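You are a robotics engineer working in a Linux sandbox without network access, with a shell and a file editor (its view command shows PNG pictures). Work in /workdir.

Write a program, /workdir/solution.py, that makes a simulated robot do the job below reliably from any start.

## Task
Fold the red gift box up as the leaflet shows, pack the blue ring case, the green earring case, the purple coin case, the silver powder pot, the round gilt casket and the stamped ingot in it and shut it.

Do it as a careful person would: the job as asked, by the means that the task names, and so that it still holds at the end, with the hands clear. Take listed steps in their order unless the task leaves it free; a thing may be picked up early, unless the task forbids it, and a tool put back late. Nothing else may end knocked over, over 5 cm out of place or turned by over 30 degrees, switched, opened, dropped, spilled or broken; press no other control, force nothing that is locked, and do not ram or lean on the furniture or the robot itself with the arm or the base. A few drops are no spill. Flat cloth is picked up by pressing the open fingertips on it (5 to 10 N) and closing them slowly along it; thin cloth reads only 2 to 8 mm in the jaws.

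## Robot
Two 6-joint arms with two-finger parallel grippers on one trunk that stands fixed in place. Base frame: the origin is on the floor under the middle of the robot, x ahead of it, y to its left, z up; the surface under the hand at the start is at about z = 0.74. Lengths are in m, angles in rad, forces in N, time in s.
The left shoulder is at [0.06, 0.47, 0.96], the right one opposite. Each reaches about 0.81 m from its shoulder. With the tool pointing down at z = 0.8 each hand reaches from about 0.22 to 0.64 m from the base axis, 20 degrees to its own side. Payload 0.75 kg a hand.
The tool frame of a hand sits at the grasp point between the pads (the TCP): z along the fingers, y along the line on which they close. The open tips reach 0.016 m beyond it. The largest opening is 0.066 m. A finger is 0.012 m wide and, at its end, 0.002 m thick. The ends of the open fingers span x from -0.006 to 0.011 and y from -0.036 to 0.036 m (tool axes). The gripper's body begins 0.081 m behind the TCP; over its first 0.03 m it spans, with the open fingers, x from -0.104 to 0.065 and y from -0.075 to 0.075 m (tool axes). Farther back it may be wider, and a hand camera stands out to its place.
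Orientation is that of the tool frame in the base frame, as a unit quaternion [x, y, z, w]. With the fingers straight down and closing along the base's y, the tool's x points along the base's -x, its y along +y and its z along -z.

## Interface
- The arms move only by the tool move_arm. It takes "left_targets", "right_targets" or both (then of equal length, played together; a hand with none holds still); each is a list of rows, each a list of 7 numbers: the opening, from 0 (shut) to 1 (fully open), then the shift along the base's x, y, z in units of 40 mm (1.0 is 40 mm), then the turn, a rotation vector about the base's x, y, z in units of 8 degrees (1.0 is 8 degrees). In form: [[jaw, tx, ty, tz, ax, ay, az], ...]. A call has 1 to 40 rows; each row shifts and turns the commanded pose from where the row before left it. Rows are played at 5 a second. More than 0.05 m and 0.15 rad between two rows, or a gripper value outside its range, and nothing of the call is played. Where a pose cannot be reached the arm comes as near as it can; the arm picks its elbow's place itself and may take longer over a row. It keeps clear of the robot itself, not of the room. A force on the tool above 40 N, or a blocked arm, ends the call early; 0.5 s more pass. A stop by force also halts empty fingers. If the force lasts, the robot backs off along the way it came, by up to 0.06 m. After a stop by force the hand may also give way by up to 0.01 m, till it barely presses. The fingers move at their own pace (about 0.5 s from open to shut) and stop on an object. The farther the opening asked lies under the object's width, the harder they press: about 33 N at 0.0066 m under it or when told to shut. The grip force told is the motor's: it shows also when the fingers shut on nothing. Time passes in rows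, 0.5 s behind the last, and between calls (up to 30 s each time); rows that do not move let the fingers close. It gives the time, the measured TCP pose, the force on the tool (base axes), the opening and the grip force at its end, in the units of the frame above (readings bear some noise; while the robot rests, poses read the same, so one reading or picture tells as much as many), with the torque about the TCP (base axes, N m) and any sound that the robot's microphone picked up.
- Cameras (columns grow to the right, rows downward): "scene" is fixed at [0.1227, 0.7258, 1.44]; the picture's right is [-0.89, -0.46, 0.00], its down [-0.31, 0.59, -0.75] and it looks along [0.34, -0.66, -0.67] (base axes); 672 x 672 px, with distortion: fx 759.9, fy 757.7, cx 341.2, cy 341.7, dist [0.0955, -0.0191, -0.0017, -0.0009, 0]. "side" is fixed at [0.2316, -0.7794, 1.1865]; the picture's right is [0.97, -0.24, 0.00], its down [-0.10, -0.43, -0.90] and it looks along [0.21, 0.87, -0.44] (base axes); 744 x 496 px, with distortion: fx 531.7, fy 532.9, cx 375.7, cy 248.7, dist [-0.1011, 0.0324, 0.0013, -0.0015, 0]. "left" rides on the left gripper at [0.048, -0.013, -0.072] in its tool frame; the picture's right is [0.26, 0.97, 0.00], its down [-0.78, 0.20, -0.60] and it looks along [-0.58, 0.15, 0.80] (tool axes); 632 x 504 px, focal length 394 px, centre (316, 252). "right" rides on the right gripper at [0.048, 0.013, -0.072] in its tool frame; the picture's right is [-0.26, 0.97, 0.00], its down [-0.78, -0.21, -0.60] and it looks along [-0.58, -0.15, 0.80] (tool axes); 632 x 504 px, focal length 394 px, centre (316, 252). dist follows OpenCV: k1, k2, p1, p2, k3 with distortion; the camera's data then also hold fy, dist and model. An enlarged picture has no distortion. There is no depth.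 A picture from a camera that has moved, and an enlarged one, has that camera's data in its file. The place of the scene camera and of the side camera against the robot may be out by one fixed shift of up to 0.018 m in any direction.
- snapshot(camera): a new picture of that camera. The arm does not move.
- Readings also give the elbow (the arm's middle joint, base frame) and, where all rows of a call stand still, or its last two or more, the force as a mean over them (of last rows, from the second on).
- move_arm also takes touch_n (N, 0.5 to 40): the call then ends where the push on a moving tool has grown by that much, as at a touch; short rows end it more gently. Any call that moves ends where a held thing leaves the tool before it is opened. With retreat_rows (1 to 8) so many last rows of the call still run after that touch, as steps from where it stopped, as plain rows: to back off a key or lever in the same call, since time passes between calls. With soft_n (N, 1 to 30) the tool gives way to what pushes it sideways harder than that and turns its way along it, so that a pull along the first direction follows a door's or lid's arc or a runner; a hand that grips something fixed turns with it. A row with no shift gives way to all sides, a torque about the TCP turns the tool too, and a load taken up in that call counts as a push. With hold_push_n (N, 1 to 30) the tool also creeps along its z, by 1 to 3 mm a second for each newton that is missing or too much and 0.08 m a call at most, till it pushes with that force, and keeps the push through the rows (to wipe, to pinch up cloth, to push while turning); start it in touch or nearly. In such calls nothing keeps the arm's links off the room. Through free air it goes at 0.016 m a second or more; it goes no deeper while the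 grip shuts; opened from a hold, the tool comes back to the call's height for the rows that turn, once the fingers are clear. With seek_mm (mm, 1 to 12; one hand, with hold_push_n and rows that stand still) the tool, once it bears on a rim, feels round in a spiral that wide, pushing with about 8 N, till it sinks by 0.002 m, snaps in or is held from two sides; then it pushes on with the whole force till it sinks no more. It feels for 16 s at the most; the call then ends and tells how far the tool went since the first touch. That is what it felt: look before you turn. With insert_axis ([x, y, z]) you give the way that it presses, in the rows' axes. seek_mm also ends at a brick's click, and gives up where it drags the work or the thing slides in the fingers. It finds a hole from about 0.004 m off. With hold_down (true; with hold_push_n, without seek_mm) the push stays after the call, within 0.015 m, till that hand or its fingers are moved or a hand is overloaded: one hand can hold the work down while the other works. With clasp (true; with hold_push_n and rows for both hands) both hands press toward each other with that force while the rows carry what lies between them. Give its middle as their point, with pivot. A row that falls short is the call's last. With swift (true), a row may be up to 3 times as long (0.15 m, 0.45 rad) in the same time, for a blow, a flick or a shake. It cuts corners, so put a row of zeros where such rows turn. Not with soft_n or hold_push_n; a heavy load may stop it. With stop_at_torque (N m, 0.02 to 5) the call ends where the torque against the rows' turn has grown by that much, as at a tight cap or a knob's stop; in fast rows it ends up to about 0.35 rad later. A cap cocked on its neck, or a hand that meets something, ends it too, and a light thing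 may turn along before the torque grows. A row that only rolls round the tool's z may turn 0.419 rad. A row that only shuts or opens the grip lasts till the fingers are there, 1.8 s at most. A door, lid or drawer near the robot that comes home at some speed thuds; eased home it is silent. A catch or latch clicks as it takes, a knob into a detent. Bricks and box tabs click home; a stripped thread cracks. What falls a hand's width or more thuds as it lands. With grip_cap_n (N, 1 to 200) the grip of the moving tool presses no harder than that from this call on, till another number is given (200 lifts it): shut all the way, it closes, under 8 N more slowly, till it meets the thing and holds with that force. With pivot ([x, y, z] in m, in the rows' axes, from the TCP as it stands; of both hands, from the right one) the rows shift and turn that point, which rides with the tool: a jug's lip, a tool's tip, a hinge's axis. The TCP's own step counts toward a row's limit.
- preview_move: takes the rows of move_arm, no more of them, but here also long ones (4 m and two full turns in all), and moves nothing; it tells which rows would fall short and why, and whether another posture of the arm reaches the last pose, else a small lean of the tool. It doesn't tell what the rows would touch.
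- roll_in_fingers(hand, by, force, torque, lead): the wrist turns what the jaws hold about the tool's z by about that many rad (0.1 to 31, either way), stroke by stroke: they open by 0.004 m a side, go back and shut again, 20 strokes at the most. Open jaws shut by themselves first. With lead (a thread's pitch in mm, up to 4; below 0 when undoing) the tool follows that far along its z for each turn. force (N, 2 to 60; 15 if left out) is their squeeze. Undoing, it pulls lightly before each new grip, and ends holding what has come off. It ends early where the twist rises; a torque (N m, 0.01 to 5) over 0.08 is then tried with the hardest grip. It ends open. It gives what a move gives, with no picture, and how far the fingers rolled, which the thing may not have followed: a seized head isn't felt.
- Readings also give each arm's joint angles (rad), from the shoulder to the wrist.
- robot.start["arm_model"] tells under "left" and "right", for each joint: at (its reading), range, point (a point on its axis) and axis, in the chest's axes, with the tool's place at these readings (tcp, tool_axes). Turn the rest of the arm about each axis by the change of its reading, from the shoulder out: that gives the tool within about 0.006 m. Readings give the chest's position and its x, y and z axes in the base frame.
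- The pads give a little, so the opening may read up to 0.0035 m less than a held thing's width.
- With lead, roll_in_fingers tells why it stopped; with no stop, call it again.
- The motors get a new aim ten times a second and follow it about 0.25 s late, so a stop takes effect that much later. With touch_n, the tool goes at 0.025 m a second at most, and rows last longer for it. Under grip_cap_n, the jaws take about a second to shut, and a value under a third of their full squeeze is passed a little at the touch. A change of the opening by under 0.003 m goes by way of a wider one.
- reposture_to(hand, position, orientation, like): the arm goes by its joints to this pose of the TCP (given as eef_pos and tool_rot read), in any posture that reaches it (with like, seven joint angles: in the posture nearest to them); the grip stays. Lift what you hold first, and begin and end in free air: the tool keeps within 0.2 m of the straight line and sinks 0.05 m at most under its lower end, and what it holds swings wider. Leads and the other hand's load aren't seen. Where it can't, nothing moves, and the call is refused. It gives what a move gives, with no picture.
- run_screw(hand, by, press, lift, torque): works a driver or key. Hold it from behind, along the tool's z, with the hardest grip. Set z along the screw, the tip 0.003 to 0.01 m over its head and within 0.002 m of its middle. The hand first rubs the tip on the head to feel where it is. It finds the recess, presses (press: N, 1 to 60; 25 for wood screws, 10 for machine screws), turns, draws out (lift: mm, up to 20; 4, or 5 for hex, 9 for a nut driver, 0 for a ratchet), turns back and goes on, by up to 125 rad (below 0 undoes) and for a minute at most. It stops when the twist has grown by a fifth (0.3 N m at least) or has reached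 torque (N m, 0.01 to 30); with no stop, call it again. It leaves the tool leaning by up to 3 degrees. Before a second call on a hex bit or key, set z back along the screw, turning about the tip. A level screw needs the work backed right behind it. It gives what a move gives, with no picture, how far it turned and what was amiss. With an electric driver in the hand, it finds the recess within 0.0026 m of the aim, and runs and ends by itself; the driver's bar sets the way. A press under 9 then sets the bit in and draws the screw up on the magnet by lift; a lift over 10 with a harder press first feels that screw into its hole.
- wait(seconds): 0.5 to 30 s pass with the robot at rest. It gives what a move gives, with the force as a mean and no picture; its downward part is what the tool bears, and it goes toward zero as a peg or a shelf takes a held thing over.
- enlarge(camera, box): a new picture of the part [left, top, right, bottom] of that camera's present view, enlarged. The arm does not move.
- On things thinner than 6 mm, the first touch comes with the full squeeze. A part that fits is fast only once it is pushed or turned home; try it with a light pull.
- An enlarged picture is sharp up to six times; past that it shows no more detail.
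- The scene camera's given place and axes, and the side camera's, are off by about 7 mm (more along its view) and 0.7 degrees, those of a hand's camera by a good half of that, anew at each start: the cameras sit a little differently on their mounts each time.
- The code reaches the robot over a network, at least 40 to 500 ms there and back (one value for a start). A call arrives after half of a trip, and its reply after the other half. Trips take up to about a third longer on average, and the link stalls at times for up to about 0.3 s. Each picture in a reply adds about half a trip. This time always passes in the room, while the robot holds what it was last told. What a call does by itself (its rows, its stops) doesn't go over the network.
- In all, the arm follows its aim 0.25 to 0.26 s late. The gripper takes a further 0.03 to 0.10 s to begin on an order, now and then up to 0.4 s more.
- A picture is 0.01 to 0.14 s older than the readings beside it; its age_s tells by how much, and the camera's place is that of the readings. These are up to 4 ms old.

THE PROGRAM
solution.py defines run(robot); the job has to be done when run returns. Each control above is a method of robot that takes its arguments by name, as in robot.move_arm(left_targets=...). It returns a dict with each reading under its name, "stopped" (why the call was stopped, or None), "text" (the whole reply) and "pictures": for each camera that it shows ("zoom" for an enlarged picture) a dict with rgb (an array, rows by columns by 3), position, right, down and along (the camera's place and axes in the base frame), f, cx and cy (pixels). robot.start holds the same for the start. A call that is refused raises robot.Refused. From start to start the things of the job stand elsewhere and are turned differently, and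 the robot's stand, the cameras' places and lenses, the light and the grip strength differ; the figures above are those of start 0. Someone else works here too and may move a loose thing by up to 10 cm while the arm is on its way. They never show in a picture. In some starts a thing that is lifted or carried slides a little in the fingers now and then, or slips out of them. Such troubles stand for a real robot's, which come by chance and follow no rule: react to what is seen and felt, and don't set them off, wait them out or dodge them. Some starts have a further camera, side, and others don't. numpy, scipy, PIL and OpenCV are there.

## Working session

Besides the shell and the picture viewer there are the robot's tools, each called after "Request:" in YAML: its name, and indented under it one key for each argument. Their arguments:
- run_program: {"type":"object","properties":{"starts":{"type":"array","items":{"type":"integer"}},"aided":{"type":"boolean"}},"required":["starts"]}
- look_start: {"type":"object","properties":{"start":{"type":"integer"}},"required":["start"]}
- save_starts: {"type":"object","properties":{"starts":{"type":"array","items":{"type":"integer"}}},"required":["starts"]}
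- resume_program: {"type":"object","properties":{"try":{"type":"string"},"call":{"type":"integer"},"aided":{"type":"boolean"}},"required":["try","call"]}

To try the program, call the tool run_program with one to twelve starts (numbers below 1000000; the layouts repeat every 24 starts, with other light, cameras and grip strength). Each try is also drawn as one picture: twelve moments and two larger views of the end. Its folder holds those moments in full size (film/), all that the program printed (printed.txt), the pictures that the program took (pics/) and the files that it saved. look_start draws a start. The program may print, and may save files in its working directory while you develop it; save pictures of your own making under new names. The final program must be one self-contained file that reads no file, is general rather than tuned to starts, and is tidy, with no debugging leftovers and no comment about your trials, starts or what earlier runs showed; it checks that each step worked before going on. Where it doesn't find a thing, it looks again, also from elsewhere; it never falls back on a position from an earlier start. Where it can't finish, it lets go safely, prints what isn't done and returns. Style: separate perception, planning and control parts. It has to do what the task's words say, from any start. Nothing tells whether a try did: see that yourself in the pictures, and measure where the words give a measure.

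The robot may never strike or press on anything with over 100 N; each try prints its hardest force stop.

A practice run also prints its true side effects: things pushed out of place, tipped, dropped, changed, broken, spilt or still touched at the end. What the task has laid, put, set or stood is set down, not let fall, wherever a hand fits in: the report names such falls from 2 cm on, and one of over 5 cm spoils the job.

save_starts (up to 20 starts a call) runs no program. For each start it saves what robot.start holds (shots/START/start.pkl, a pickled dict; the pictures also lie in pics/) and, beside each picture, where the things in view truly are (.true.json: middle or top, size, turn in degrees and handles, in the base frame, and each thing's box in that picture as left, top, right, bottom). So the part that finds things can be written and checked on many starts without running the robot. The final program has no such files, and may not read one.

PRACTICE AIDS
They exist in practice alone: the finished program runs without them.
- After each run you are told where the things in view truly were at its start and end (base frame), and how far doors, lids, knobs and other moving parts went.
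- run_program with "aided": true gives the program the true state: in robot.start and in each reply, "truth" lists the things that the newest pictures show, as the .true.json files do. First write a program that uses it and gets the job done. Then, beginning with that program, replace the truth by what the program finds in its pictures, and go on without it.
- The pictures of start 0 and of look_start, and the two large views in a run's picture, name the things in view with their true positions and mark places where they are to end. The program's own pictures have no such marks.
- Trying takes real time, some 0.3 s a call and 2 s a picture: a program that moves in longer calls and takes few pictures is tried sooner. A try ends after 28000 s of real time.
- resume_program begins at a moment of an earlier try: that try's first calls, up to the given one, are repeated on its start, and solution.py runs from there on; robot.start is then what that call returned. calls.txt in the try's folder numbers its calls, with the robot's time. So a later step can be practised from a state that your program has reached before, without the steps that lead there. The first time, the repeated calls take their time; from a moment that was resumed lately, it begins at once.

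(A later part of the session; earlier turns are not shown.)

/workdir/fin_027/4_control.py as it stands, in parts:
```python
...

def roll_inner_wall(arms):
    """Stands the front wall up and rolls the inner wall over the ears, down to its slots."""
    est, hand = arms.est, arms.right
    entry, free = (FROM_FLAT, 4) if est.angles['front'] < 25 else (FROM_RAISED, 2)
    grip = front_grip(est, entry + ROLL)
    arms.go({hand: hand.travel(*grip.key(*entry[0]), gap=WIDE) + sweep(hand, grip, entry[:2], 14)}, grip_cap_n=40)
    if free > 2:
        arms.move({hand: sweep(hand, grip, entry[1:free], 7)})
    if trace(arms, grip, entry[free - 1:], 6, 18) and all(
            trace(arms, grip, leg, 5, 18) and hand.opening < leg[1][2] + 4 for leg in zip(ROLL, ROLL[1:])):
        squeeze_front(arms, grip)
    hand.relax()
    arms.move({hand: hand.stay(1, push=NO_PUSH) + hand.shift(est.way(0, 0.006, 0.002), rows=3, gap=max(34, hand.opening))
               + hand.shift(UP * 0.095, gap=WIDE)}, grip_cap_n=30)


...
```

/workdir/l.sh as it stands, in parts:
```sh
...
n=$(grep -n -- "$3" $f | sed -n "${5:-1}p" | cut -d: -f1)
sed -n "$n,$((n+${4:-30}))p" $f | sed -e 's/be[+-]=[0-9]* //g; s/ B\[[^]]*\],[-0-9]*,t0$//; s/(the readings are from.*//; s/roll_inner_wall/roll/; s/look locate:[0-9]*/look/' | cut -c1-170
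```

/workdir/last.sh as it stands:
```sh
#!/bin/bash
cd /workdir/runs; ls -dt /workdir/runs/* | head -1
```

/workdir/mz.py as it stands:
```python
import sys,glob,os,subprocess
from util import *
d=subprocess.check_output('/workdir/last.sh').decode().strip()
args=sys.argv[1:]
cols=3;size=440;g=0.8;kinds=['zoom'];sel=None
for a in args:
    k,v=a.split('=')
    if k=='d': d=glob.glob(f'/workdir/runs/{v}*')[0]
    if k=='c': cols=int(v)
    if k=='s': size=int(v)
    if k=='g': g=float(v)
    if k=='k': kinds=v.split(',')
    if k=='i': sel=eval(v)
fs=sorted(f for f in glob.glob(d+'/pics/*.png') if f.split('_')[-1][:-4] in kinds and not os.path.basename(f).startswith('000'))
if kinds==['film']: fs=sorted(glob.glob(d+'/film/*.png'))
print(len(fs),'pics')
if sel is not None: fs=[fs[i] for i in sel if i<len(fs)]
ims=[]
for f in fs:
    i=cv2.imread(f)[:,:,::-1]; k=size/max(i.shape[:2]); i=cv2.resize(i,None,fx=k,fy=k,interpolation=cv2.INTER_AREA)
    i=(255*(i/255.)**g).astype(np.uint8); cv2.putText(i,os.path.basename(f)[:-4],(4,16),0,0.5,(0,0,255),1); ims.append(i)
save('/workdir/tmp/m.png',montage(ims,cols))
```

```bash
cd /workdir; f=runs/027_start33/log.txt; n=$(grep -n "bend_top" $f | head -1 | cut -d: -f1); sed -n "$((n-8)),$((n+75))p" $f | sed -e 's/ s[+-]=[0-9]*//g; s/ be[+-]=[0-9]*//g; s/ B\[[^]]*\],[-0-9]*,t0$//; s/roll_inner_wall/roll/; s/look locate:[0-9]*/look/' | cut -c1-170; grep -n "fe-\|fold_ear" $f | grep -n "fold_ear\|look" | sed -n 1,1p
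```

```text
#312 leave:1719 r at[-4 -141 60] e[1.2 1.8 0.1] F[9 8 -4] o65.5 | inner=25 fe-=87 fe+=88
#314 look r ok 122/125 m0,0 54/55 1.4s B[0.4078 -0.0492 0.6] top=5 inner=21 fe+=87 fe-=87 | inner=25 fe-=87 fe+=88
#315 park:1574 r at[-78 -307 214] e[3.2 3.3 4.5] F[6 4 1] o65.5 | inner=25 fe-=87 fe+=88
#317 look l ok 174/197 m0,1 0.9s B[0.4077 -0.0497 0.7] top=5 inner=21 fe+=87 fe-=87 | fe-=87
#318 hold_down:1629 l at[8 47 16] e[-1.6 -2.6 5.5] F[-5 4 5] o0.0 | fe-=87 fe+=88
#319 hold_down:1630 l at[8 48 3] e[-2.1 -2.2 0.3] F[-9 8 14] o0.0 | fe-=87 fe+=88
#320 hold_down:1632 l at[8 48 3] e[0.2 0.1 -0.1] F[7 -3 20] o0.0 | fe-=87 fe+=88
#322 look r ok 66/71 m0,0 0.7s B[0.4078 -0.0502 0.7] top=5 inner=21 fe+=87 fe-=87 | inner=25
== bend_top  t=905
#324 bend_top:1872 r at[6 -131 23] e[1.1 0.3 -1.8] F[-5 -3 4] o55.7 | inner=25 fe-=87 fe+=88
#325 bend_top:1872 r at[5 -132 37] e[-0.4 -0.2 -3.6] F[8 4 -9] o49.7 | front=5 inner=27 fe-=87 fe+=88 top=3
#326 bend_top:1872 r at[5 -128 59] e[0.2 -0.9 -1.8] F[-0 -1 -7] o39.9 | front=12 inner=39 fe+=88 top=8
#327 bend_top:1872 r at[5 -117 76] e[0.2 -0.8 -0.2] F[1 -2 -9] o29.9 | front=28 inner=40 fe+=88 top=9
#328 bend_top:1873 r at[7 -121 69] e[2.3 -2.0 2.5] F[-7 -6 2] o22.3 | front=25 inner=42 fe+=88 top=8
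#329 bend_top:1873 r at[8 -120 47] e[3.3 -5.6 -10.1] F[-7 -8 5] o22.5 | front=20 inner=44 fe-=87 fe+=88 top=8
#330 bend_top:1873 r at[9 -112 50] e[3.5 -2.8 1.7] F[-1 -6 6] o22.9 | front=24 inner=48 fe-=87 fe+=88 top=11
#331 bend_top:1873 r at[8 -114 35] e[2.8 -6.9 -8.7] F[-10 -14 8] o23.4 | front=12 inner=63 fe-=87 fe+=88 top=14
#332 bend_top:1873 r at[11 -118 34] e[6.4 -14.4 -4.1] F[0 -18 8] o12.0 | front=14 inner=54 fe-=87 fe+=88 top=11
#333 bend_top:1873 r at[14 -113 34] e[9.2 -11.3 -1.3] F[-11 -30 12] o14.9 | front=13 inner=59 fe-=87 fe+=88 top=13
#334   TEXT stopped in row 1 (right hand): the arm was blocked; the commanded pose is now the measured one
#334 bend_top:1873 BLOCKED r at[17 -115 34] e[11.7 -13.6 -0.7] F[-2 -3 1] o9.3 | front=18 inner=38 fe-=87 fe+=88 top=5
#335 bend_top:1881 r at[12 -149 96] e[2.2 6.1 4.4] F[7 4 -6] o29.7 | inner=30 top=3
#336 face_front:1859 r at[3 -192 96] e[3.1 6.9 2.2] F[2 0 -1] o65.8 | inner=30 top=3
#337 look r FAIL 44/75 m0,1 36/46 0.9s B[0.4078 -0.0502 0.7] front=12 top=25 inner=8 fe+=87 fe-=87 | inner=30 top=3
#337 look r ok 51/69 m0,0 40/47 1.0s B[0.4149 -0.0448 1.7] front=6 top=28 inner=10 fe+=87 fe-=87 | inner=30 top=3
#338 let_go:1639 l at[8 39 62] e[-0.2 -8.3 5.4] F[8 -8 -7] o0.0 | inner=30 fe+=88 top=3
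#339 park:1574 l at[-69 403 220] e[3.9 -4.3 10.4] F[8 -3 -1] o66.0 | front=10 inner=30 fe-=87 fe+=88 top=3
#339 park:1574 r at[-94 -310 217] e[0.3 2.9 7.2] F[8 1 0] o65.8 | front=10 inner=30 fe-=87 fe+=88 top=3
#343 look r ok 171/192 m0,2 40/50 1.7s B[0.4162 -0.0447 1.6] front=7 top=7 inner=29 fe+=87 fe-=87 | front=10 inner=30 fe-=87 fe+=88 top=3
== crease ('inner', (14,)) t=951
#345 locate:1610 l at[-118 96 93] e[-0.4 -6.1 0.3] F[-4 8 2] o66.0 | fe-=87
#346 look l ok 176/193 m1,1 0.6s B[0.4164 -0.0453 1.6] front=7 top=7 inner=30 fe+=87 fe-=87 | fe-=87
#348 hold_down:1630 l at[11 48 3] e[0.7 -2.1 0.2] F[0 1 10] o0.0 | fe-=87 fe+=88
#349 hold_down:1632 l at[11 48 3] e[0.3 0.0 -0.3] F[-8 11 30] o0.0 | fe-=87 fe+=88
#351 look r ok 62/64 m0,0 0.4s B[0.4163 -0.0454 1.6] front=7 top=7 inner=29 fe+=87 fe-=87 | inner=30 top=3
== bend_top  t=966
#353 bend_top:1872 r at[5 -131 26] e[-0.3 0.4 0.7] F[-7 -4 4] o55.9 | front=10 inner=30 fe+=88 top=3
#354 bend_top:1872 r at[5 -131 41] e[0.1 0.4 -0.4] F[8 4 -7] o50.4 | front=10 inner=30 fe+=88 top=3
#355 bend_top:1872 r at[4 -129 60] e[-0.5 -1.1 -1.1] F[-1 -0 -7] o40.5 | front=18 inner=32 fe+=88 top=4
#356 bend_top:1872 r at[5 -118 75] e[0.4 -1.7 -2.0] F[-0 -2 -8] o31.1 | front=27 inner=42 fe+=88 top=7
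#357 bend_top:1873 r at[7 -118 69] e[2.2 1.2 3.0] F[-8 -6 2] o22.1 | front=24 inner=48 fe+=88 top=8
#358 bend_top:1873 r at[6 -121 47] e[1.3 -6.6 -10.5] F[-6 -8 5] o22.0 | front=18 inner=47 fe-=87 fe+=88 top=7
#359 bend_top:1873 r at[7 -111 52] e[2.3 -0.8 2.8] F[-2 -7 6] o22.5 | front=22 inner=60 fe-=87 fe+=88 top=12
#360 bend_top:1873 r at[8 -110 45] e[3.3 -2.3 0.6] F[-8 -11 7] o22.7 | front=22 inner=64 fe-=87 fe+=88 top=12
#361 bend_top:1873 r at[10 -118 35] e[5.5 -14.2 -3.0] F[-4 -15 8] o14.5 | front=10 inner=66 fe-=87 fe+=88 top=13
#362 bend_top:1873 r at[11 -117 32] e[6.5 -15.2 -3.0] F[-13 -26 12] o15.4 | front=7 inner=70 fe-=87 fe+=88 top=14
#363 bend_top:1873 r at[13 -116 33] e[8.3 -14.4 -3.0] F[-12 -27 12] o15.4 | front=7 inner=69 fe-=87 fe+=88 top=14
#364 bend_top:1873 r at[14 -116 33] e[8.6 -14.5 -2.4] F[-4 -23 -1] o15.4 | front=7 inner=68 fe-=87 fe+=88 top=14
#365 bend_top:1873 r at[15 -115 35] e[10.1 -13.3 -0.1] F[-6 -24 0] o15.4 | front=10 inner=65 fe-=87 fe+=88 top=13
#366 bend_top:1874 r at[15 -115 37] e[0.3 0.2 1.3] F[-2 -17 1] o15.4 | front=11 inner=64 fe-=87 fe+=88 top=13
#367 bend_top:1881 r at[4 -155 93] e[0.3 0.9 0.9] F[8 4 -5] o30.6 | front=10 inner=37 top=3
#369 look r ok 46/58 m0,2 39/46 1.0s B[0.4191 -0.0451 2.7] front=10 top=26 inner=12 fe+=87 fe-=87 | inner=37 top=3
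#370 let_go:1639 l at[10 50 51] e[-3.3 0.5 -4.8] F[8 -8 -8] o0.0 | inner=37 top=3
#371 park:1574 l at[-75 408 206] e[-5.1 -0.4 -4.2] F[7 -4 0] o65.3 | front=10 inner=37 fe-=87 top=3
#373 look r ok 177/196 m0,3 42/52 2.0s B[0.4207 -0.0431 2.7] front=8 top=8 inner=36 fe+=87 fe-=87 | front=10 inner=37 fe-=87 fe+=88 top=3
== crease ('inner', (14,)) t=1013
#376 look l ok 172/191 m0,1 1.0s B[0.4212 -0.0435 2.6] front=8 top=7 inner=36 fe+=87 fe-=87 | fe-=87
#378 hold_down:1630 l at[11 51 3] e[1.0 0.5 0.1] F[-8 8 14] o0.0 | fe+=88
#379 hold_down:1632 l at[11 50 3] e[0.4 -0.4 -0.1] F[-5 6 28] o0.0 | fe+=88
#381 look r ok 55/63 m0,1 0.6s B[0.4210 -0.0440 2.6] front=8 top=7 inner=35 fe+=87 fe-=87 | inner=37 top=3
== bend_top  t=1028
#383 bend_top:1872 r at[8 -131 25] e[3.5 0.3 -0.1] F[-7 -3 4] o56.2 | front=10 inner=37 fe-=87 fe+=88 top=3
#384 bend_top:1872 r at[5 -132 40] e[-0.1 0.1 -1.6] F[5 2 -7] o49.9 | front=10 inner=37 fe-=87 fe+=88 top=3
#385 bend_top:1872 r at[8 -130 62] e[2.6 -1.9 0.7] F[0 -0 -8] o40.0 | front=16 inner=38 fe+=88 top=3
#386 bend_top:1872 r at[4 -119 74] e[-1.2 -2.7 -2.2] F[0 -1 -8] o30.3 | front=24 inner=47 fe+=88 top=6
#387 bend_top:1873 r at[7 -119 68] e[1.7 0.5 1.3] F[-8 -6 3] o22.4 | front=21 inner=54 fe+=88 top=8
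#388 bend_top:1873 r at[5 -120 48] e[0.1 -5.8 -10.0] F[-7 -7 5] o22.5 | front=16 inner=53 fe-=87 fe+=88 top=7
#389 bend_top:1873 r at[7 -109 51] e[2.3 0.7 2.4] F[-2 -6 6] o22.9 | front=22 inner=65 fe-=87 fe+=88 top=11
#390 bend_top:1873 r at[5 -110 44] e[0.5 -2.8 -0.7] F[3 -5 6] o23.0 | front=23 inner=61 fe-=87 fe+=88 top=11
#391 bend_top:1873 r at[12 -117 37] e[7.0 -13.7 -1.7] F[-6 -15 8] o12.6 | front=18 inner=53 fe-=87 fe+=88 top=8
#392 bend_top:1873 r at[14 -118 30] e[9.3 -15.9 -5.5] F[-11 -25 12] o14.1 | front=9 inner=61 fe-=87 fe+=88 top=10
#393 bend_top:1873 r at[16 -114 35] e[11.1 -11.9 -0.2] F[-2 -24 3] o15.1 | front=15 inner=58 fe-=87 fe+=88 top=11
#394   TEXT stopped in row 1 (right hand): the arm was blocked; the commanded pose is now the measured one
#394 bend_top:1873 BLOCKED r at[19 -116 39] e[13.8 -14.6 3.8] F[-2 -1 0] o17.4 | front=18 inner=41 fe-=87 fe+=88 top=4
#395 bend_top:1881 r at[12 -151 100] e[5.4 5.4 5.0] F[9 4 -6] o30.2 | inner=37 top=3
#396 face_front:1859 r at[4 -194 99] e[3.5 4.5 6.0] F[-4 -2 3] o65.9 | inner=37 top=3
#397 look r FAIL 39/68 m0,2 33/41 1.2s B[0.4210 -0.0440 2.6] front=12 top=30 inner=10 fe+=87 fe-=87 | inner=37 top=3
#397 look r ok 50/69 m0,2 41/48 1.2s B[0.4291 -0.0392 4.9] front=5 top=34 inner=12 fe+=87 fe-=87 | inner=37 top=3
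#398 let_go:1639 l at[14 46 61] e[2.9 -5.2 4.7] F[7 -7 -6] o0.0 | inner=37 top=3
#399 park:1574 l at[-58 401 225] e[6.3 -4.8 14.6] F[8 -4 0] o65.5 | front=10 inner=37 fe-=87 top=3
#399 park:1574 r at[-125 -309 216] e[0.7 2.3 5.7] F[8 0 1] o65.9 | front=10 inner=37 fe-=87 top=3
#403 look r ok 174/189 m0,3 38/46 2.3s B[0.4306 -0.0389 5.0] front=8 top=6 inner=37 fe+=87 fe-=87 | front=10 inner=37 fe-=87 fe+=88 top=3
== crease ('inner', (14,)) t=1078
== carry [ 0.405 -0.06   0.   ] t=1078
1:80:#95 look locate:1606 l FAIL 65/174 m0,1 42/133 1.1s B[0.4212 0.0540 2.7] s-=101 fe-=-2 be-=-5 | s-=70 B[0.456 0.055 0.742],4,t0
```

```bash
cd /workdir; python3 mz.py d=027_start33 k=zoom c=4 s=420 i=range\(8\)
```

```text
8 pics
```

View /workdir/tmp/m.png

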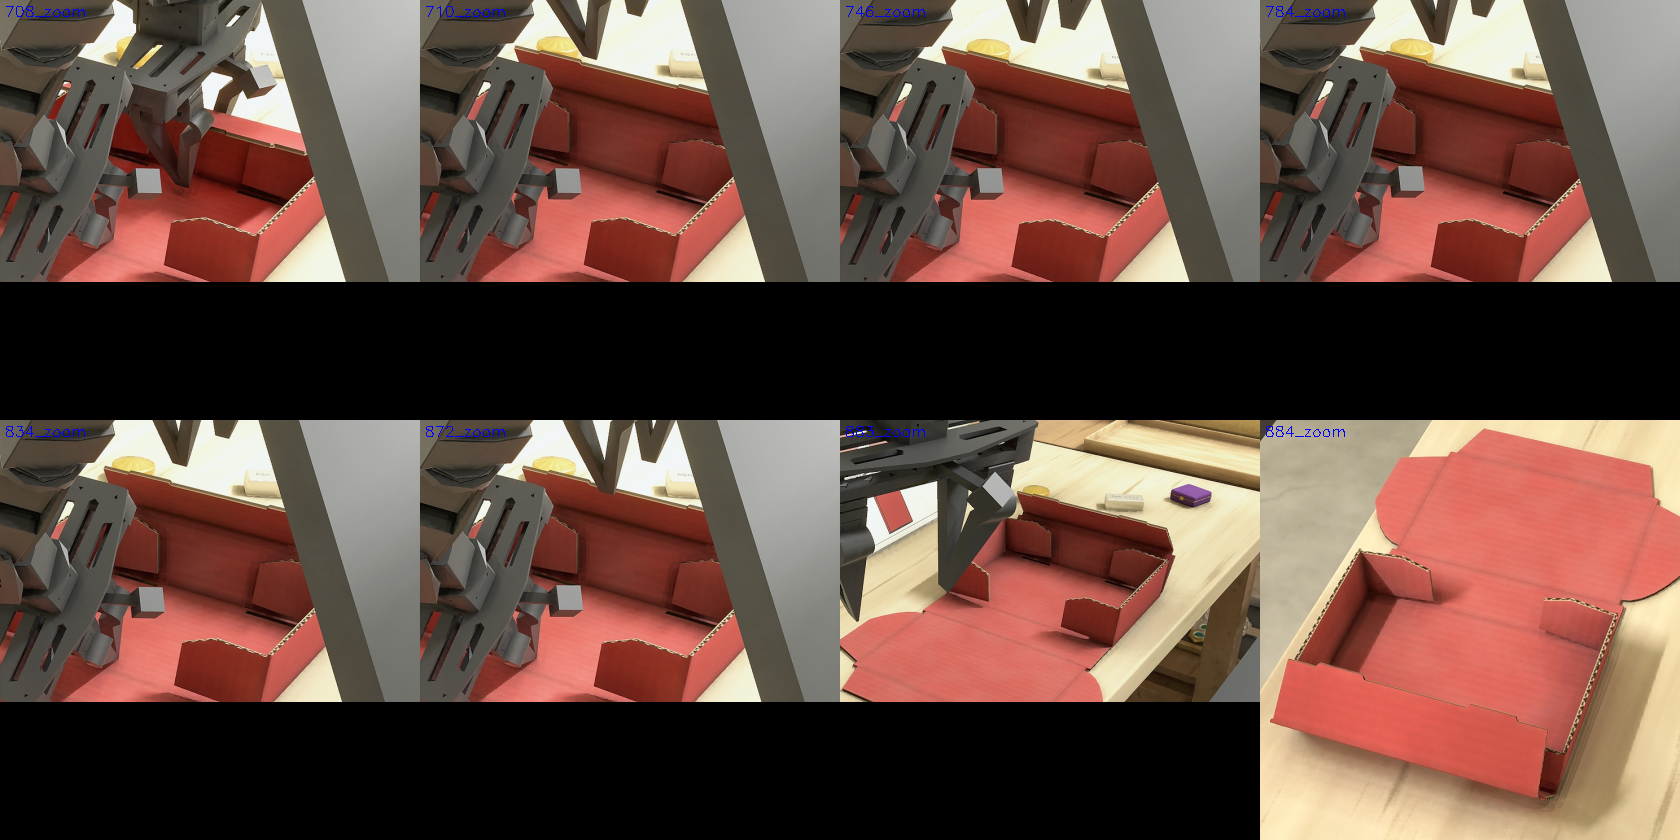

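```bash
cd /workdir; for s in 25 27 28; do f=runs/027_start$s/log.txt; n=$(grep -n "bend_top" $f | head -1 | cut -d: -f1); echo == $s; sed -n "$((n-1)),$((n+22))p" $f | sed -e 's/ s[+-]=[0-9]*//g; s/ [bf]e[+-]=[0-9]*//g; s/ B\[[^]]*\],[-0-9]*,t0$//; s/roll_inner_wall/roll/; s/look locate:[0-9]*/look/' | cut -c1-150; done
```

```text
== 25
#246 look r ok 79/82 m0,0 0.7s B[0.4046 -0.0512 0.9] top=4 inner=17 | inner=21
== bend_top  t=669
#248 bend_top:1872 r at[3 -132 25] e[3.1 -1.1 -0.0] F[-5 -3 4] o56.0 | inner=22
#249 bend_top:1872 r at[-0 -133 39] e[-0.1 -1.2 -1.8] F[5 2 -8] o50.3 | front=6 inner=25 top=4
#250 bend_top:1872 r at[1 -128 59] e[1.5 -0.5 -0.9] F[3 -1 -9] o39.8 | front=18 inner=31 top=7
#251 bend_top:1872 r at[2 -117 78] e[1.6 -1.2 1.5] F[-0 -1 -9] o30.2 | front=32 inner=33 top=8
#252 bend_top:1873 r at[3 -120 69] e[2.6 -1.7 2.8] F[-7 -6 3] o22.7 | front=29 inner=35 top=8
#253 bend_top:1873 r at[-1 -119 46] e[-1.3 -4.6 -11.6] F[-6 -7 3] o22.8 | front=25 inner=32 top=6
#254 bend_top:1873 r at[1 -111 50] e[1.4 -1.0 1.4] F[-3 -7 4] o22.9 | front=34 inner=31 top=6
#255 bend_top:1873 r at[1 -109 42] e[0.7 -2.1 -1.2] F[-7 -9 4] o22.7 | front=33 inner=28 top=6
#256 bend_top:1873 r at[2 -106 40] e[2.5 -2.3 2.6] F[-9 -14 13] o11.8 | front=42 inner=23 top=5
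#257 bend_top:1873 r at[3 -111 33] e[3.3 -9.9 -2.2] F[-4 -17 12] o12.4 | front=32 inner=23 top=4
#258 bend_top:1873 r at[-7 -90 33] e[-6.7 11.7 -1.8] F[-8 -10 3] o12.0 | front=52 inner=20
#259   TEXT stopped in row 1 (right hand): the held thing left the tool; the commanded pose is now the measured one
#260 bend_top:1873 r at[-8 -92 38] e[-7.5 8.9 2.8] F[7 2 -10] o11.6 | back=3 front=46 inner=19 B[0.401 -0.055 0.745],1,t3
#261 bend_top:1873 r at[-3 -96 37] e[-2.8 5.8 2.2] F[-2 -1 1] o11.5 | back=2 front=45 inner=19 B[0.401 -0.055 0.744],1,t2
#262 bend_top:1874 r at[-3 -96 36] e[0.2 -0.6 -0.8] F[0 -1 0] o2.1 | back=2 front=49 inner=11 B[0.401 -0.055 0.743],1,t1
#263 bend_top:1874 r at[-4 -96 35] e[-4.0 7.5 2.5] F[4 6 -7] o2.9 | front=52 inner=12 top=7 B[0.400 -0.056 0.742],0,t1
#264 bend_top:1874 r at[-4 -98 34] e[-4.2 8.1 3.8] F[-6 3 2] o4.3 | front=51 inner=16 top=14
#265 bend_top:1874 r at[-3 -105 28] e[-3.3 3.4 1.6] F[-12 2 4] o6.0 | front=40 inner=16 top=37
#266 bend_top:1874 r at[-1 -110 23] e[-1.4 0.9 0.3] F[-11 0 5] o6.7 | front=30 inner=16 top=56
#267 bend_top:1874 r at[2 -118 17] e[2.3 -5.0 -1.4] F[-11 -2 3] o2.6 | front=18 inner=15 top=74
#268 bend_top:1874 r at[3 -118 16] e[2.9 -3.9 1.0] F[-11 -5 6] o2.6 | front=16 inner=16 top=83
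#269 bend_top:1874 r at[3 -118 15] e[3.0 -4.1 2.8] F[-12 -8 10] o2.9 | front=14 inner=22 top=88
== 27
#269 look r ok 67/76 m0,0 0.5s B[0.4134 -0.0512 1.9] top=4 inner=15 | inner=18 top=2
== bend_top  t=657
#271 bend_top:1872 r at[7 -132 25] e[2.3 -0.7 -0.4] F[-5 -4 6] o56.4 | inner=18 top=4
#272 bend_top:1872 r at[3 -133 38] e[-1.6 -1.2 -3.0] F[9 2 -9] o50.1 | front=6 inner=22 top=6
#273 bend_top:1872 r at[6 -129 59] e[0.6 -2.1 -1.3] F[-0 -2 -9] o40.9 | front=16 inner=29 top=10
#274 bend_top:1872 r at[6 -116 77] e[1.4 0.3 1.1] F[2 -1 -7] o29.8 | front=31 inner=33 top=12
#275 bend_top:1873 r at[7 -122 68] e[2.2 -2.8 1.6] F[-8 -6 3] o22.2 | front=28 inner=32 top=11
#276 bend_top:1873 r at[5 -118 49] e[-0.1 -4.1 -9.0] F[-7 -8 3] o22.3 | front=25 inner=32 top=10
#277 bend_top:1873 r at[7 -111 49] e[2.1 -1.3 0.1] F[-3 -7 6] o22.5 | front=32 inner=31 top=10
#278 bend_top:1873 r at[8 -110 44] e[3.2 -2.5 0.4] F[-2 -7 5] o22.5 | front=33 inner=27 top=10
#279 bend_top:1873 r at[6 -107 39] e[1.4 -3.2 0.7] F[-3 -10 9] o12.5 | front=40 inner=21 top=7
#280 bend_top:1873 r at[2 -95 33] e[-3.2 6.5 -2.2] F[-8 -8 4] o12.0 | front=47 inner=20 top=6
#281 bend_top:1873 r at[1 -97 33] e[-4.3 4.9 -2.3] F[11 4 -9] o12.1 | front=46 inner=20 top=5
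#282 bend_top:1873 r at[1 -100 34] e[-3.8 1.2 -0.7] F[9 3 -9] o12.0 | front=44 inner=20 top=5
#283 bend_top:1873 r at[6 -101 37] e[0.9 0.5 2.0] F[-10 -6 2] o12.1 | front=45 inner=20 top=5
#284 bend_top:1874 r at[7 -101 37] e[1.2 -0.4 0.1] F[-8 -6 3] o2.2 | front=50 inner=9
#285 bend_top:1874 r at[7 -104 36] e[2.0 0.0 2.5] F[-1 -2 -3] o2.2 | front=46 inner=11 top=11
#286 bend_top:1874 r at[7 -105 35] e[2.3 1.6 4.3] F[-9 -7 6] o2.2 | front=46 inner=15 top=18
#287 bend_top:1874 r at[7 -110 29] e[2.1 -1.5 2.1] F[-10 -9 8] o2.8 | front=35 inner=19 top=34
#288 bend_top:1874 r at[7 -114 23] e[2.0 -2.4 0.1] F[-8 -9 8] o2.9 | front=27 inner=20 top=49
#289 bend_top:1874 r at[7 -115 21] e[2.2 -2.2 1.6] F[-8 -12 8] o2.9 | front=23 inner=20 top=62
#290 bend_top:1874 r at[7 -116 15] e[2.1 -2.5 0.1] F[-8 -12 9] o2.9 | front=16 inner=22 top=78
#291 bend_top:1874 r at[7 -117 15] e[1.9 -2.6 2.7] F[-8 -13 12] o3.2 | front=15 inner=26 top=82
#292 bend_top:1874 r at[7 -117 11] e[2.0 -3.4 1.2] F[-9 -17 13] o3.4 | front=10 inner=31 top=91
== 28
#282 look r ok 73/74 m0,0 0.6s B[0.4087 -0.0476 1.5] top=4 inner=15 | inner=19
== bend_top  t=754
#284 bend_top:1872 r at[7 -133 23] e[1.7 -1.2 -1.7] F[-7 -3 4] o56.0 | inner=19 top=2
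#285 bend_top:1872 r at[5 -133 38] e[-0.2 -1.4 -3.5] F[8 4 -9] o50.0 | front=6 inner=23 top=5
#286 bend_top:1872 r at[4 -128 59] e[-0.8 -0.9 -1.4] F[-0 0 -10] o40.6 | front=18 inner=28 top=7
#287 bend_top:1872 r at[11 -115 80] e[6.1 1.3 4.1] F[-1 -2 -9] o30.6 | front=35 inner=32 top=9
#288 bend_top:1873 r at[9 -121 69] e[4.3 -1.6 3.2] F[-7 -6 2] o22.2 | front=30 inner=34 top=9
#289 bend_top:1873 r at[6 -119 49] e[0.6 -4.7 -8.4] F[-4 -7 4] o22.3 | front=27 inner=31 top=7
#290 bend_top:1873 r at[8 -110 51] e[3.1 -0.6 2.1] F[-0 -6 6] o22.2 | front=36 inner=30 top=8
#291 bend_top:1873 r at[8 -110 44] e[3.0 -2.5 0.2] F[1 -6 6] o22.7 | front=34 inner=26 top=7
#292 bend_top:1873 r at[4 -103 38] e[-0.6 0.1 -0.4] F[0 -5 4] o11.7 | front=44 inner=21 top=4
#293 bend_top:1873 r at[2 -100 35] e[-2.5 1.5 -0.7] F[-1 -4 4] o11.7 | front=45 inner=20 top=4
#294 bend_top:1873 r at[3 -98 35] e[-1.9 3.2 -0.3] F[-3 -5 -6] o11.7 | front=47 inner=20 top=4
#295 bend_top:1873 r at[3 -98 35] e[-1.8 3.5 -0.0] F[8 4 -8] o11.7 | front=47 inner=20 top=4
#296 bend_top:1873 r at[4 -101 35] e[-1.3 0.9 -0.6] F[7 5 -8] o11.6 | front=45 inner=20 top=4
#297 bend_top:1874 r at[4 -102 35] e[0.1 -1.3 0.3] F[5 3 -2] o2.3 | front=48 inner=9 top=4
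#298 bend_top:1874 r at[4 -100 37] e[-1.4 4.3 3.9] F[-2 -1 -2] o2.7 | front=53 inner=8 top=8
#299 bend_top:1874 r at[4 -101 36] e[-1.4 5.4 5.4] F[-11 -6 9] o2.7 | front=52 inner=12 top=16
#300 bend_top:1874 r at[4 -111 26] e[-1.5 -2.4 -1.0] F[-15 -8 9] o3.9 | front=33 inner=13 top=45
#301 bend_top:1874 r at[5 -114 22] e[-0.0 -2.4 -1.1] F[-16 -11 9] o3.9 | front=26 inner=11 top=62
#302 bend_top:1874 r at[6 -115 19] e[1.3 -2.4 -0.4] F[-15 -13 8] o3.9 | front=21 inner=10 top=77
#303 bend_top:1874 r at[7 -117 15] e[2.0 -2.6 -0.5] F[-17 -14 8] o2.4 | front=15 inner=10 top=91
#304 bend_top:1874 r at[7 -117 15] e[2.5 -2.9 1.9] F[-14 -16 9] o2.5 | front=14 inner=11 top=97
#305 bend_top:1874 r at[8 -117 12] e[2.8 -3.4 1.6] F[-15 -19 12] o2.5 | front=10 inner=17 top=106
```

```bash
cd /workdir; for d in runs/02[4-7]_start*; do f=$d/log.txt; n=$(grep -n "== bend_top" $f | head -1 | cut -d: -f1); [ -z "$n" ] && continue; echo -n "$d nb=$(grep -c '== bend_top' $f) "; sed -n "$((n-1))p" $f | sed -e 's/.*|//' | tr '\n' ' '; sed -n "$((n+4))p;$((n+6))p;$((n+8))p;$((n+9))p" $f | sed -e 's/ s[+-]=[0-9]*//g; s/ [bf]e[+-]=[0-9]*//g; s/ B\[[^]]*\],[-0-9]*,t0$//; s/.* e\[/e[/; s/F\[[^]]*\]//; s/front=/f/; s/inner=/i/; s/top=/t/; s/ o[0-9.]* |//' | tr '\n' ';'; echo; done | sed -e 's/runs\///; s/ [bf]e[+-]=[0-9]*//g;s/  */ /g' | cut -c1-210
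```

```text
025_start10 nb=1 inner=16 s-=86 s+=86 top=2 B[0.408 -0.056 0.741],1,t0 e[-0.4 -2.1 -0.0] f24 i28 t9 B[0.408 -0.056 0.743],1,t1;e[-0.6 -0.2 0.5] f34 i26 t8;e[2.7 -2.2 1.8] f35 i25 t7;e[2.4 -2.1 -0.5] f35 i22 t6;
025_start12 nb=1 inner=20 s-=87 s+=86 B[0.415 -0.057 0.741],1,t0 e[-0.6 -1.2 -0.6] f25 i33 t7;e[1.7 -1.1 0.9] f31 i32 t6;e[2.3 -1.2 1.1] f34 i32 t5;e[1.4 -1.2 -0.1] f35 i27 t5;
025_start13 nb=1 inner=18 s-=85 s+=86 top=2 B[0.411 -0.055 0.741],1,t0 e[-0.6 -1.4 -0.5] f24 i30 t10;e[2.0 -1.7 0.2] f31 i30 t10;e[2.2 -1.3 1.0] f34 i29 t9;e[3.9 -0.8 1.0] f36 i25 t8;
025_start18 nb=1 inner=24 s-=86 s+=86 B[0.407 -0.052 0.741],1,t0 e[-0.7 -1.5 -0.1] f22 i37 t8 B[0.407 -0.052 0.743],1,t1;e[2.3 -0.2 0.8] f29 i37 t8;e[2.8 -2.6 1.3] f27 i46 t11;e[4.3 -4.7 0.3] f25 i48 t12;
025_start20 nb=1 inner=16 s-=86 s+=87 top=4 B[0.411 -0.059 0.741],1,t0 e[0.3 -1.9 -0.1] f24 i28 t13 B[0.412 -0.060 0.742],1,t1;e[1.1 -0.5 0.4] f30 i28 t13;e[1.1 -1.2 0.0] f33 i26 t12;e[2.0 -2.4 -0.5] f33 i23 t1
025_start23 nb=1 inner=16 s-=86 s+=86 B[0.404 -0.062 0.741],0,t0 e[1.0 -3.4 0.0] back=3 f18 i30 t10 B[0.404 -0.062 0.745],0,t3;e[0.6 -0.3 -0.9] f29 i28 t9 B[0.404 -0.062 0.743],0,t1;e[1.3 0.2 -0.7] f34 i27 t9;e
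025_start3 nb=1 inner=19 s-=86 s+=86 B[0.411 -0.057 0.741],1,t0 e[-0.3 -2.4 -0.7] f25 i32 t8;e[0.6 -1.9 -1.5] f31 i31 t7;e[2.0 -1.6 1.3] f36 i30 t6;e[1.9 -1.9 -0.8] f35 i25 t5;
025_start4 nb=1 inner=20 s-=86 s+=87 B[0.414 -0.056 0.741],1,t0 e[0.2 -1.9 -0.2] f26 i30 t7 B[0.414 -0.056 0.742],1,t1;e[1.2 0.7 0.8] f33 i32 t8;e[2.3 -0.9 1.5] f36 i30 t7;e[2.7 -3.1 0.8] f34 i28 t6;
025_start6 nb=1 inner=20 s-=86 s+=87 B[0.403 -0.060 0.741],1,t0 e[-0.4 -1.3 -0.4] back=2 f22 i33 t8 B[0.403 -0.060 0.744],1,t2;e[0.9 0.4 -0.1] f31 i32 t8;e[4.3 -2.3 2.5] f32 i33 t8;e[3.4 -4.3 0.6] f31 i31 t8;
025_start7 nb=4 inner=26 s-=86 s+=86 B[0.409 -0.058 0.741],1,t0 e[1.6 -2.6 -1.0] back=3 f13 i42 t8 B[0.409 -0.057 0.745],1,t3;e[-0.5 0.9 0.1] back=3 f21 i44 t9 B[0.408 -0.057 0.745],1,t3;e[0.2 -1.4 -0.4] f15 i6
025_start9 nb=1 inner=17 s-=86 s+=84 B[0.406 -0.053 0.741],1,t0 e[-0.1 -1.9 -0.3] f25 i30 t9 B[0.407 -0.054 0.742],1,t1;e[1.3 -0.5 -0.5] f33 i29 t8;e[2.9 -0.7 1.6] f35 i28 t8;e[2.0 -2.7 -1.5] f34 i23 t6;
026_start0 nb=1 inner=18 s-=84 s+=86 B[0.408 -0.059 0.741],1,t0 e[2.2 -1.8 1.1] f33 i30 t9;e[1.0 -4.2 -6.0] f28 i29 t7;e[2.1 0.5 1.6] f38 i24 t6;e[-0.2 -2.3 -2.1] f41 i20 t4;
026_start11 nb=1 inner=20 s-=85 s+=87 B[0.399 -0.053 0.741],0,t0 e[1.7 -1.0 -0.1] f31 i34 t9;e[0.1 -5.3 -10.4] f24 i34 t8;e[1.6 -3.7 -1.0] f32 i29 t8;e[-3.3 4.5 0.1] f48 i20 t4;
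026_start14 nb=1 inner=18 s-=87 s+=86 B[0.411 -0.065 0.741],0,t0 e[0.6 -2.1 0.7] back=2 f30 i30 t9 B[0.411 -0.065 0.743],0,t1;e[2.2 -2.9 0.2] f30 i33 t9;e[3.0 -2.3 0.8] f35 i26 t7;e[0.9 -4.1 0.8] f40 i20 t4;
026_start15 nb=1 inner=24 s-=86 s+=86 B[0.413 -0.050 0.741],2,t0 e[1.6 -1.0 -0.2] f30 i37 t8;e[0.7 -4.5 -9.6] f23 i40 t8;e[4.5 -2.3 1.5] f32 i39 t8;e[3.8 -2.1 2.3] f42 i25 t4;
026_start16 nb=1 inner=17 s-=83 s+=84 B[0.411 -0.050 0.741],1,t0 e[1.1 -1.2 1.8] back=3 f28 i29 t9 B[0.411 -0.049 0.745],1,t3;e[4.1 -3.4 2.2] f28 i32 t10;e[4.3 -3.5 0.1] f31 i28 t10;e[-3.9 3.2 -1.4] f45 i18 t5;
026_start17 nb=1 inner=19 s-=86 s+=86 B[0.413 -0.055 0.741],1,t0 e[1.0 -1.3 0.9] f34 i31 t8;e[3.3 -3.2 1.0] f29 i35 t9;e[5.0 -1.6 0.9] f35 i27 t7;e[-1.2 3.2 0.1] f47 i21 t4;
026_start19 nb=1 inner=20 s-=87 s+=85 B[0.396 -0.051 0.741],2,t0 e[1.5 -2.4 0.5] f30 i34 t10;e[1.6 -6.0 -6.9] f24 i36 t9;e[5.0 -3.4 0.3] f29 i38 t12;e[-3.8 5.1 -1.5] f48 i20 t4;
026_start2 nb=1 inner=16 s-=86 s+=86 B[0.412 -0.053 0.741],1,t0 e[0.5 -2.0 0.2] f34 i28 t8;e[-2.2 -4.4 -10.5] f28 i26 t6;e[0.5 -1.8 0.1] f36 i22 t5;e[0.1 -0.8 -1.1] f42 i18 t4;
026_start20 nb=1 inner=20 s-=83 s+=87 B[0.401 -0.063 0.741],1,t0 e[0.9 -1.3 0.9] f32 i33 t9;e[-1.0 -4.0 -9.5] f25 i33 t8;e[1.3 -2.3 -0.7] f34 i27 t7;e[0.7 -5.2 -0.8] f38 i22 t4;
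026_start21 nb=1 inner=20 s-=85 s+=86 B[0.407 -0.056 0.741],1,t0 e[-0.4 -1.6 3.2] f32 i34 t8;e[2.9 -1.1 2.0] f30 i36 t9;e[2.8 -1.5 1.0] f35 i28 t7;e[-0.9 3.2 -0.7] f46 i22 t4;
026_start5 nb=1 inner=12 s-=86 s+=86 top=2 B[0.405 -0.057 0.741],1,t0 e[0.2 -1.1 0.3] f34 i24 t10;e[-0.5 -3.7 -9.3] f29 i21 t8;e[1.5 -2.2 0.6] f34 i18 t7;e[0.5 -2.5 0.6] f40 i15 t6;
026_start8 nb=1 inner=18 s-=86 s+=86 B[0.408 -0.052 0.741],1,t0 e[1.8 -1.0 1.0] f31 i32 t11;e[-0.1 -5.4 -10.0] f24 i32 t9;e[2.4 -2.7 0.6] f33 i26 t9;e[-0.7 1.2 -1.8] f44 i20 t6;
027_start17 nb=1 inner=22 s-=86 s+=87 B[0.409 -0.054 0.741],0,t0 e[1.1 -1.3 0.3] f32 i34 t8;e[1.2 -5.5 -6.5] f24 i36 t8;e[4.4 -3.3 0.8] f31 i36 t9;e[-2.2 0.8 -1.2] f45 i21 t3;
027_start21 nb=1 inner=16 s-=87 s+=86 B[0.406 -0.053 0.741],1,t0 e[3.6 1.0 3.3] f35 i29 t9 B[0.406 -0.053 0.742],1,t1;e[-1.0 -4.4 -9.1] f28 i25 t7;e[1.0 -1.1 -0.1] f36 i20 t6;e[0.3 -0.1 -0.2] f43 i17 t4;
027_start22 nb=1 inner=20 s-=87 s+=86 B[0.410 -0.059 0.741],2,t0 e[1.2 -1.3 0.8] f32 i33 t8;e[0.1 -4.5 -9.2] f25 i34 t7;e[1.3 -3.8 -1.8] f30 i29 t6;e[-0.7 -0.1 -1.4] f42 i21 t4;
027_start25 nb=1 inner=21 s-=86 s+=87 B[0.399 -0.055 0.741],0,t0 e[1.6 -1.2 1.5] f32 i33 t8;e[-1.3 -4.6 -11.6] f25 i32 t6;e[0.7 -2.1 -1.2] f33 i28 t6;e[2.5 -2.3 2.6] f42 i23 t5;
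027_start27 nb=1 inner=18 s-=86 s+=87 top=2 B[0.418 -0.053 0.741],2,t0 e[1.4 0.3 1.1] f31 i33 t12;e[-0.1 -4.1 -9.0] f25 i32 t10;e[3.2 -2.5 0.4] f33 i27 t10;e[1.4 -3.2 0.7] f40 i21 t7;
027_start28 nb=1 inner=19 s-=85 s+=86 B[0.413 -0.047 0.741],2,t0 e[6.1 1.3 4.1] f35 i32 t9;e[0.6 -4.7 -8.4] f27 i31 t7;e[3.0 -2.5 0.2] f34 i26 t7;e[-0.6 0.1 -0.4] f44 i21 t4;
027_start30 nb=1 inner=19 s-=86 s+=86 B[0.405 -0.060 0.741],0,t0 e[0.9 -1.6 1.6] f32 i31 t9;e[1.6 -6.1 -7.6] f24 i33 t8;e[2.5 -2.3 1.1] f33 i30 t8;e[2.3 -2.0 2.6] f42 i22 t5;
027_start31 nb=1 inner=20 s-=86 s+=87 B[0.411 -0.058 0.741],2,t0 e[2.1 -2.3 0.0] f31 i33 t8;e[-0.5 -5.4 -8.1] f24 i35 t8;e[3.6 -2.9 1.0] f32 i33 t9;e[-3.6 2.6 -2.0] f45 i22 t4;
027_start33 nb=8 inner=25 s-=86 s+=84 B[0.411 -0.047 0.741],1,t0 e[0.2 -0.8 -0.2] f28 i40 t9;e[3.3 -5.6 -10.1] f20 i44 t8;e[2.8 -6.9 -8.7] f12 i63 t14;e[6.4 -14.4 -4.1] f14 i54 t11;
027_start34 nb=1 inner=18 s-=86 s+=86 B[0.406 -0.056 0.741],2,t0 e[1.1 -1.4 -0.6] f33 i30 t9;e[-0.3 -3.5 -7.1] f28 i30 t8;e[-0.7 -3.0 -2.8] f33 i23 t6;e[-0.9 0.8 -1.6] f44 i19 t4;
027_start36 nb=1 inner=17 s-=87 s+=80 B[0.409 -0.057 0.741],2,t0 e[1.1 -2.4 0.4] f32 i30 t9;e[1.7 -3.2 -0.1] f30 i31 t9;e[1.6 -1.1 0.3] f34 i25 t7;e[0.6 -2.5 0.8] f40 i20 t4;
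027_start37 nb=1 inner=16 s-=85 s+=86 B[0.412 -0.058 0.741],2,t0 e[1.1 -1.6 0.3] f35 i27 t9;e[-0.5 -3.9 -8.5] f30 i26 t7;e[0.8 -0.8 -0.6] f38 i20 t6;e[0.4 -0.2 0.4] f45 i18 t5;
```

```bash
cd /workdir; f=runs/027_start21/log.txt; n=$(grep -n "== pack stamped" $f | head -1 | cut -d: -f1); grep -n "ingot" $f | head -20 | cut -c1-200; sed -n "$n,$((n+40))p" $f | sed -e 's/|.*//' | cut -c1-190
```

```text
14:   item stamped ingot [0.722 -0.221] 48 q0.83 err[0 2] yaw47
205:   item stamped ingot [0.724 -0.220] 48 q0.84 err[2 3] yaw47
476:== pack stamped ingot t=1276
477:== find_again ('stamped ingot', [array([ 0.724, -0.22 ])]) t=1281
478:== find_again ('stamped ingot', [array([ 0.724, -0.222])]) t=1290
479:== find_again ('stamped ingot', [array([ 0.724, -0.222])]) t=1299
480:== find_again ('stamped ingot', [array([ 0.724, -0.222])]) t=1307
481:== find_again ('stamped ingot', [array([ 0.724, -0.222])]) t=1316
485:TROUBLE the stamped ingot cannot be got hold of
487:== pack stamped ingot t=1342
488:== find_again ('stamped ingot', [array([ 0.4144, -0.0181])]) t=1342
495:   item stamped ingot [0.725 -0.222] 48 q0.85 err[3 1] yaw47
496:== find_again ('stamped ingot', [array([ 0.725, -0.222])]) t=1363
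497:== find_again ('stamped ingot', [array([ 0.724, -0.222])]) t=1372
498:== find_again ('stamped ingot', [array([ 0.724, -0.222])]) t=1380
499:== find_again ('stamped ingot', [array([ 0.725, -0.222])]) t=1389
500:== find_again ('stamped ingot', [array([ 0.725, -0.222])]) t=1398
504:TROUBLE the stamped ingot cannot be got hold of
505:Stopped: the stamped ingot cannot be got hold of. Not done: pack the stamped ingot; shut the lid
== pack stamped ingot t=1276
== find_again ('stamped ingot', [array([ 0.724, -0.22 ])]) t=1281
== find_again ('stamped ingot', [array([ 0.724, -0.222])]) t=1290
== find_again ('stamped ingot', [array([ 0.724, -0.222])]) t=1299
== find_again ('stamped ingot', [array([ 0.724, -0.222])]) t=1307
== find_again ('stamped ingot', [array([ 0.724, -0.222])]) t=1316
== withdraw  t=1324
#610 withdraw:2303 l at[-81 386 262] e[0.6 1.8 1.1] F[1 -1 -6] o66.0 
#612 withdraw:2303 r at[255 -269 70] e[-0.3 -2.9 -6.4] F[14 2 -7] o66.0 
TROUBLE the stamped ingot cannot be got hold of
#615 look locate:1612 l ok 190/201 m13,1 0.7s B[0.4144 -0.0181 1.7] front=93 top=87 inner=92 flap=58 s+=89 fe+=87 be+=88 w+=97 s-=89 fe-=86 be-=88 w-=94 
== pack stamped ingot t=1342
== find_again ('stamped ingot', [array([ 0.4144, -0.0181])]) t=1342
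== search 1 t=1351
   item blue ring case [0.464 0.009] 91 q1.00 err[7 -2] yaw-89
   item green earring case [0.414 0.015] 91 q1.00 err[6 1] yaw91
   item purple coin case [0.465 -0.040] 271 q1.00 err[3 1] yaw92
   item silver powder pot [0.363 0.006] 92 q1.00 err[4 1] yaw-111
   item round gilt casket [0.365 -0.043] 272 q1.00 err[2 0] yaw165
   item stamped ingot [0.725 -0.222] 48 q0.85 err[3 1] yaw47
== find_again ('stamped ingot', [array([ 0.725, -0.222])]) t=1363
== find_again ('stamped ingot', [array([ 0.724, -0.222])]) t=1372
== find_again ('stamped ingot', [array([ 0.724, -0.222])]) t=1380
== find_again ('stamped ingot', [array([ 0.725, -0.222])]) t=1389
== find_again ('stamped ingot', [array([ 0.725, -0.222])]) t=1398
== withdraw  t=1406
#647 withdraw:2303 l at[-83 387 262] e[-2.7 0.7 -0.3] F[1 -0 -6] o66.0 
#649 withdraw:2303 r at[248 -266 72] e[-1.6 -2.1 -5.7] F[14 2 -7] o66.0 
TROUBLE the stamped ingot cannot be got hold of
Stopped: the stamped ingot cannot be got hold of. Not done: pack the stamped ingot; shut the lid
#652 zoom 
#653 zoom 
== end t=1437 clicks 1 
```

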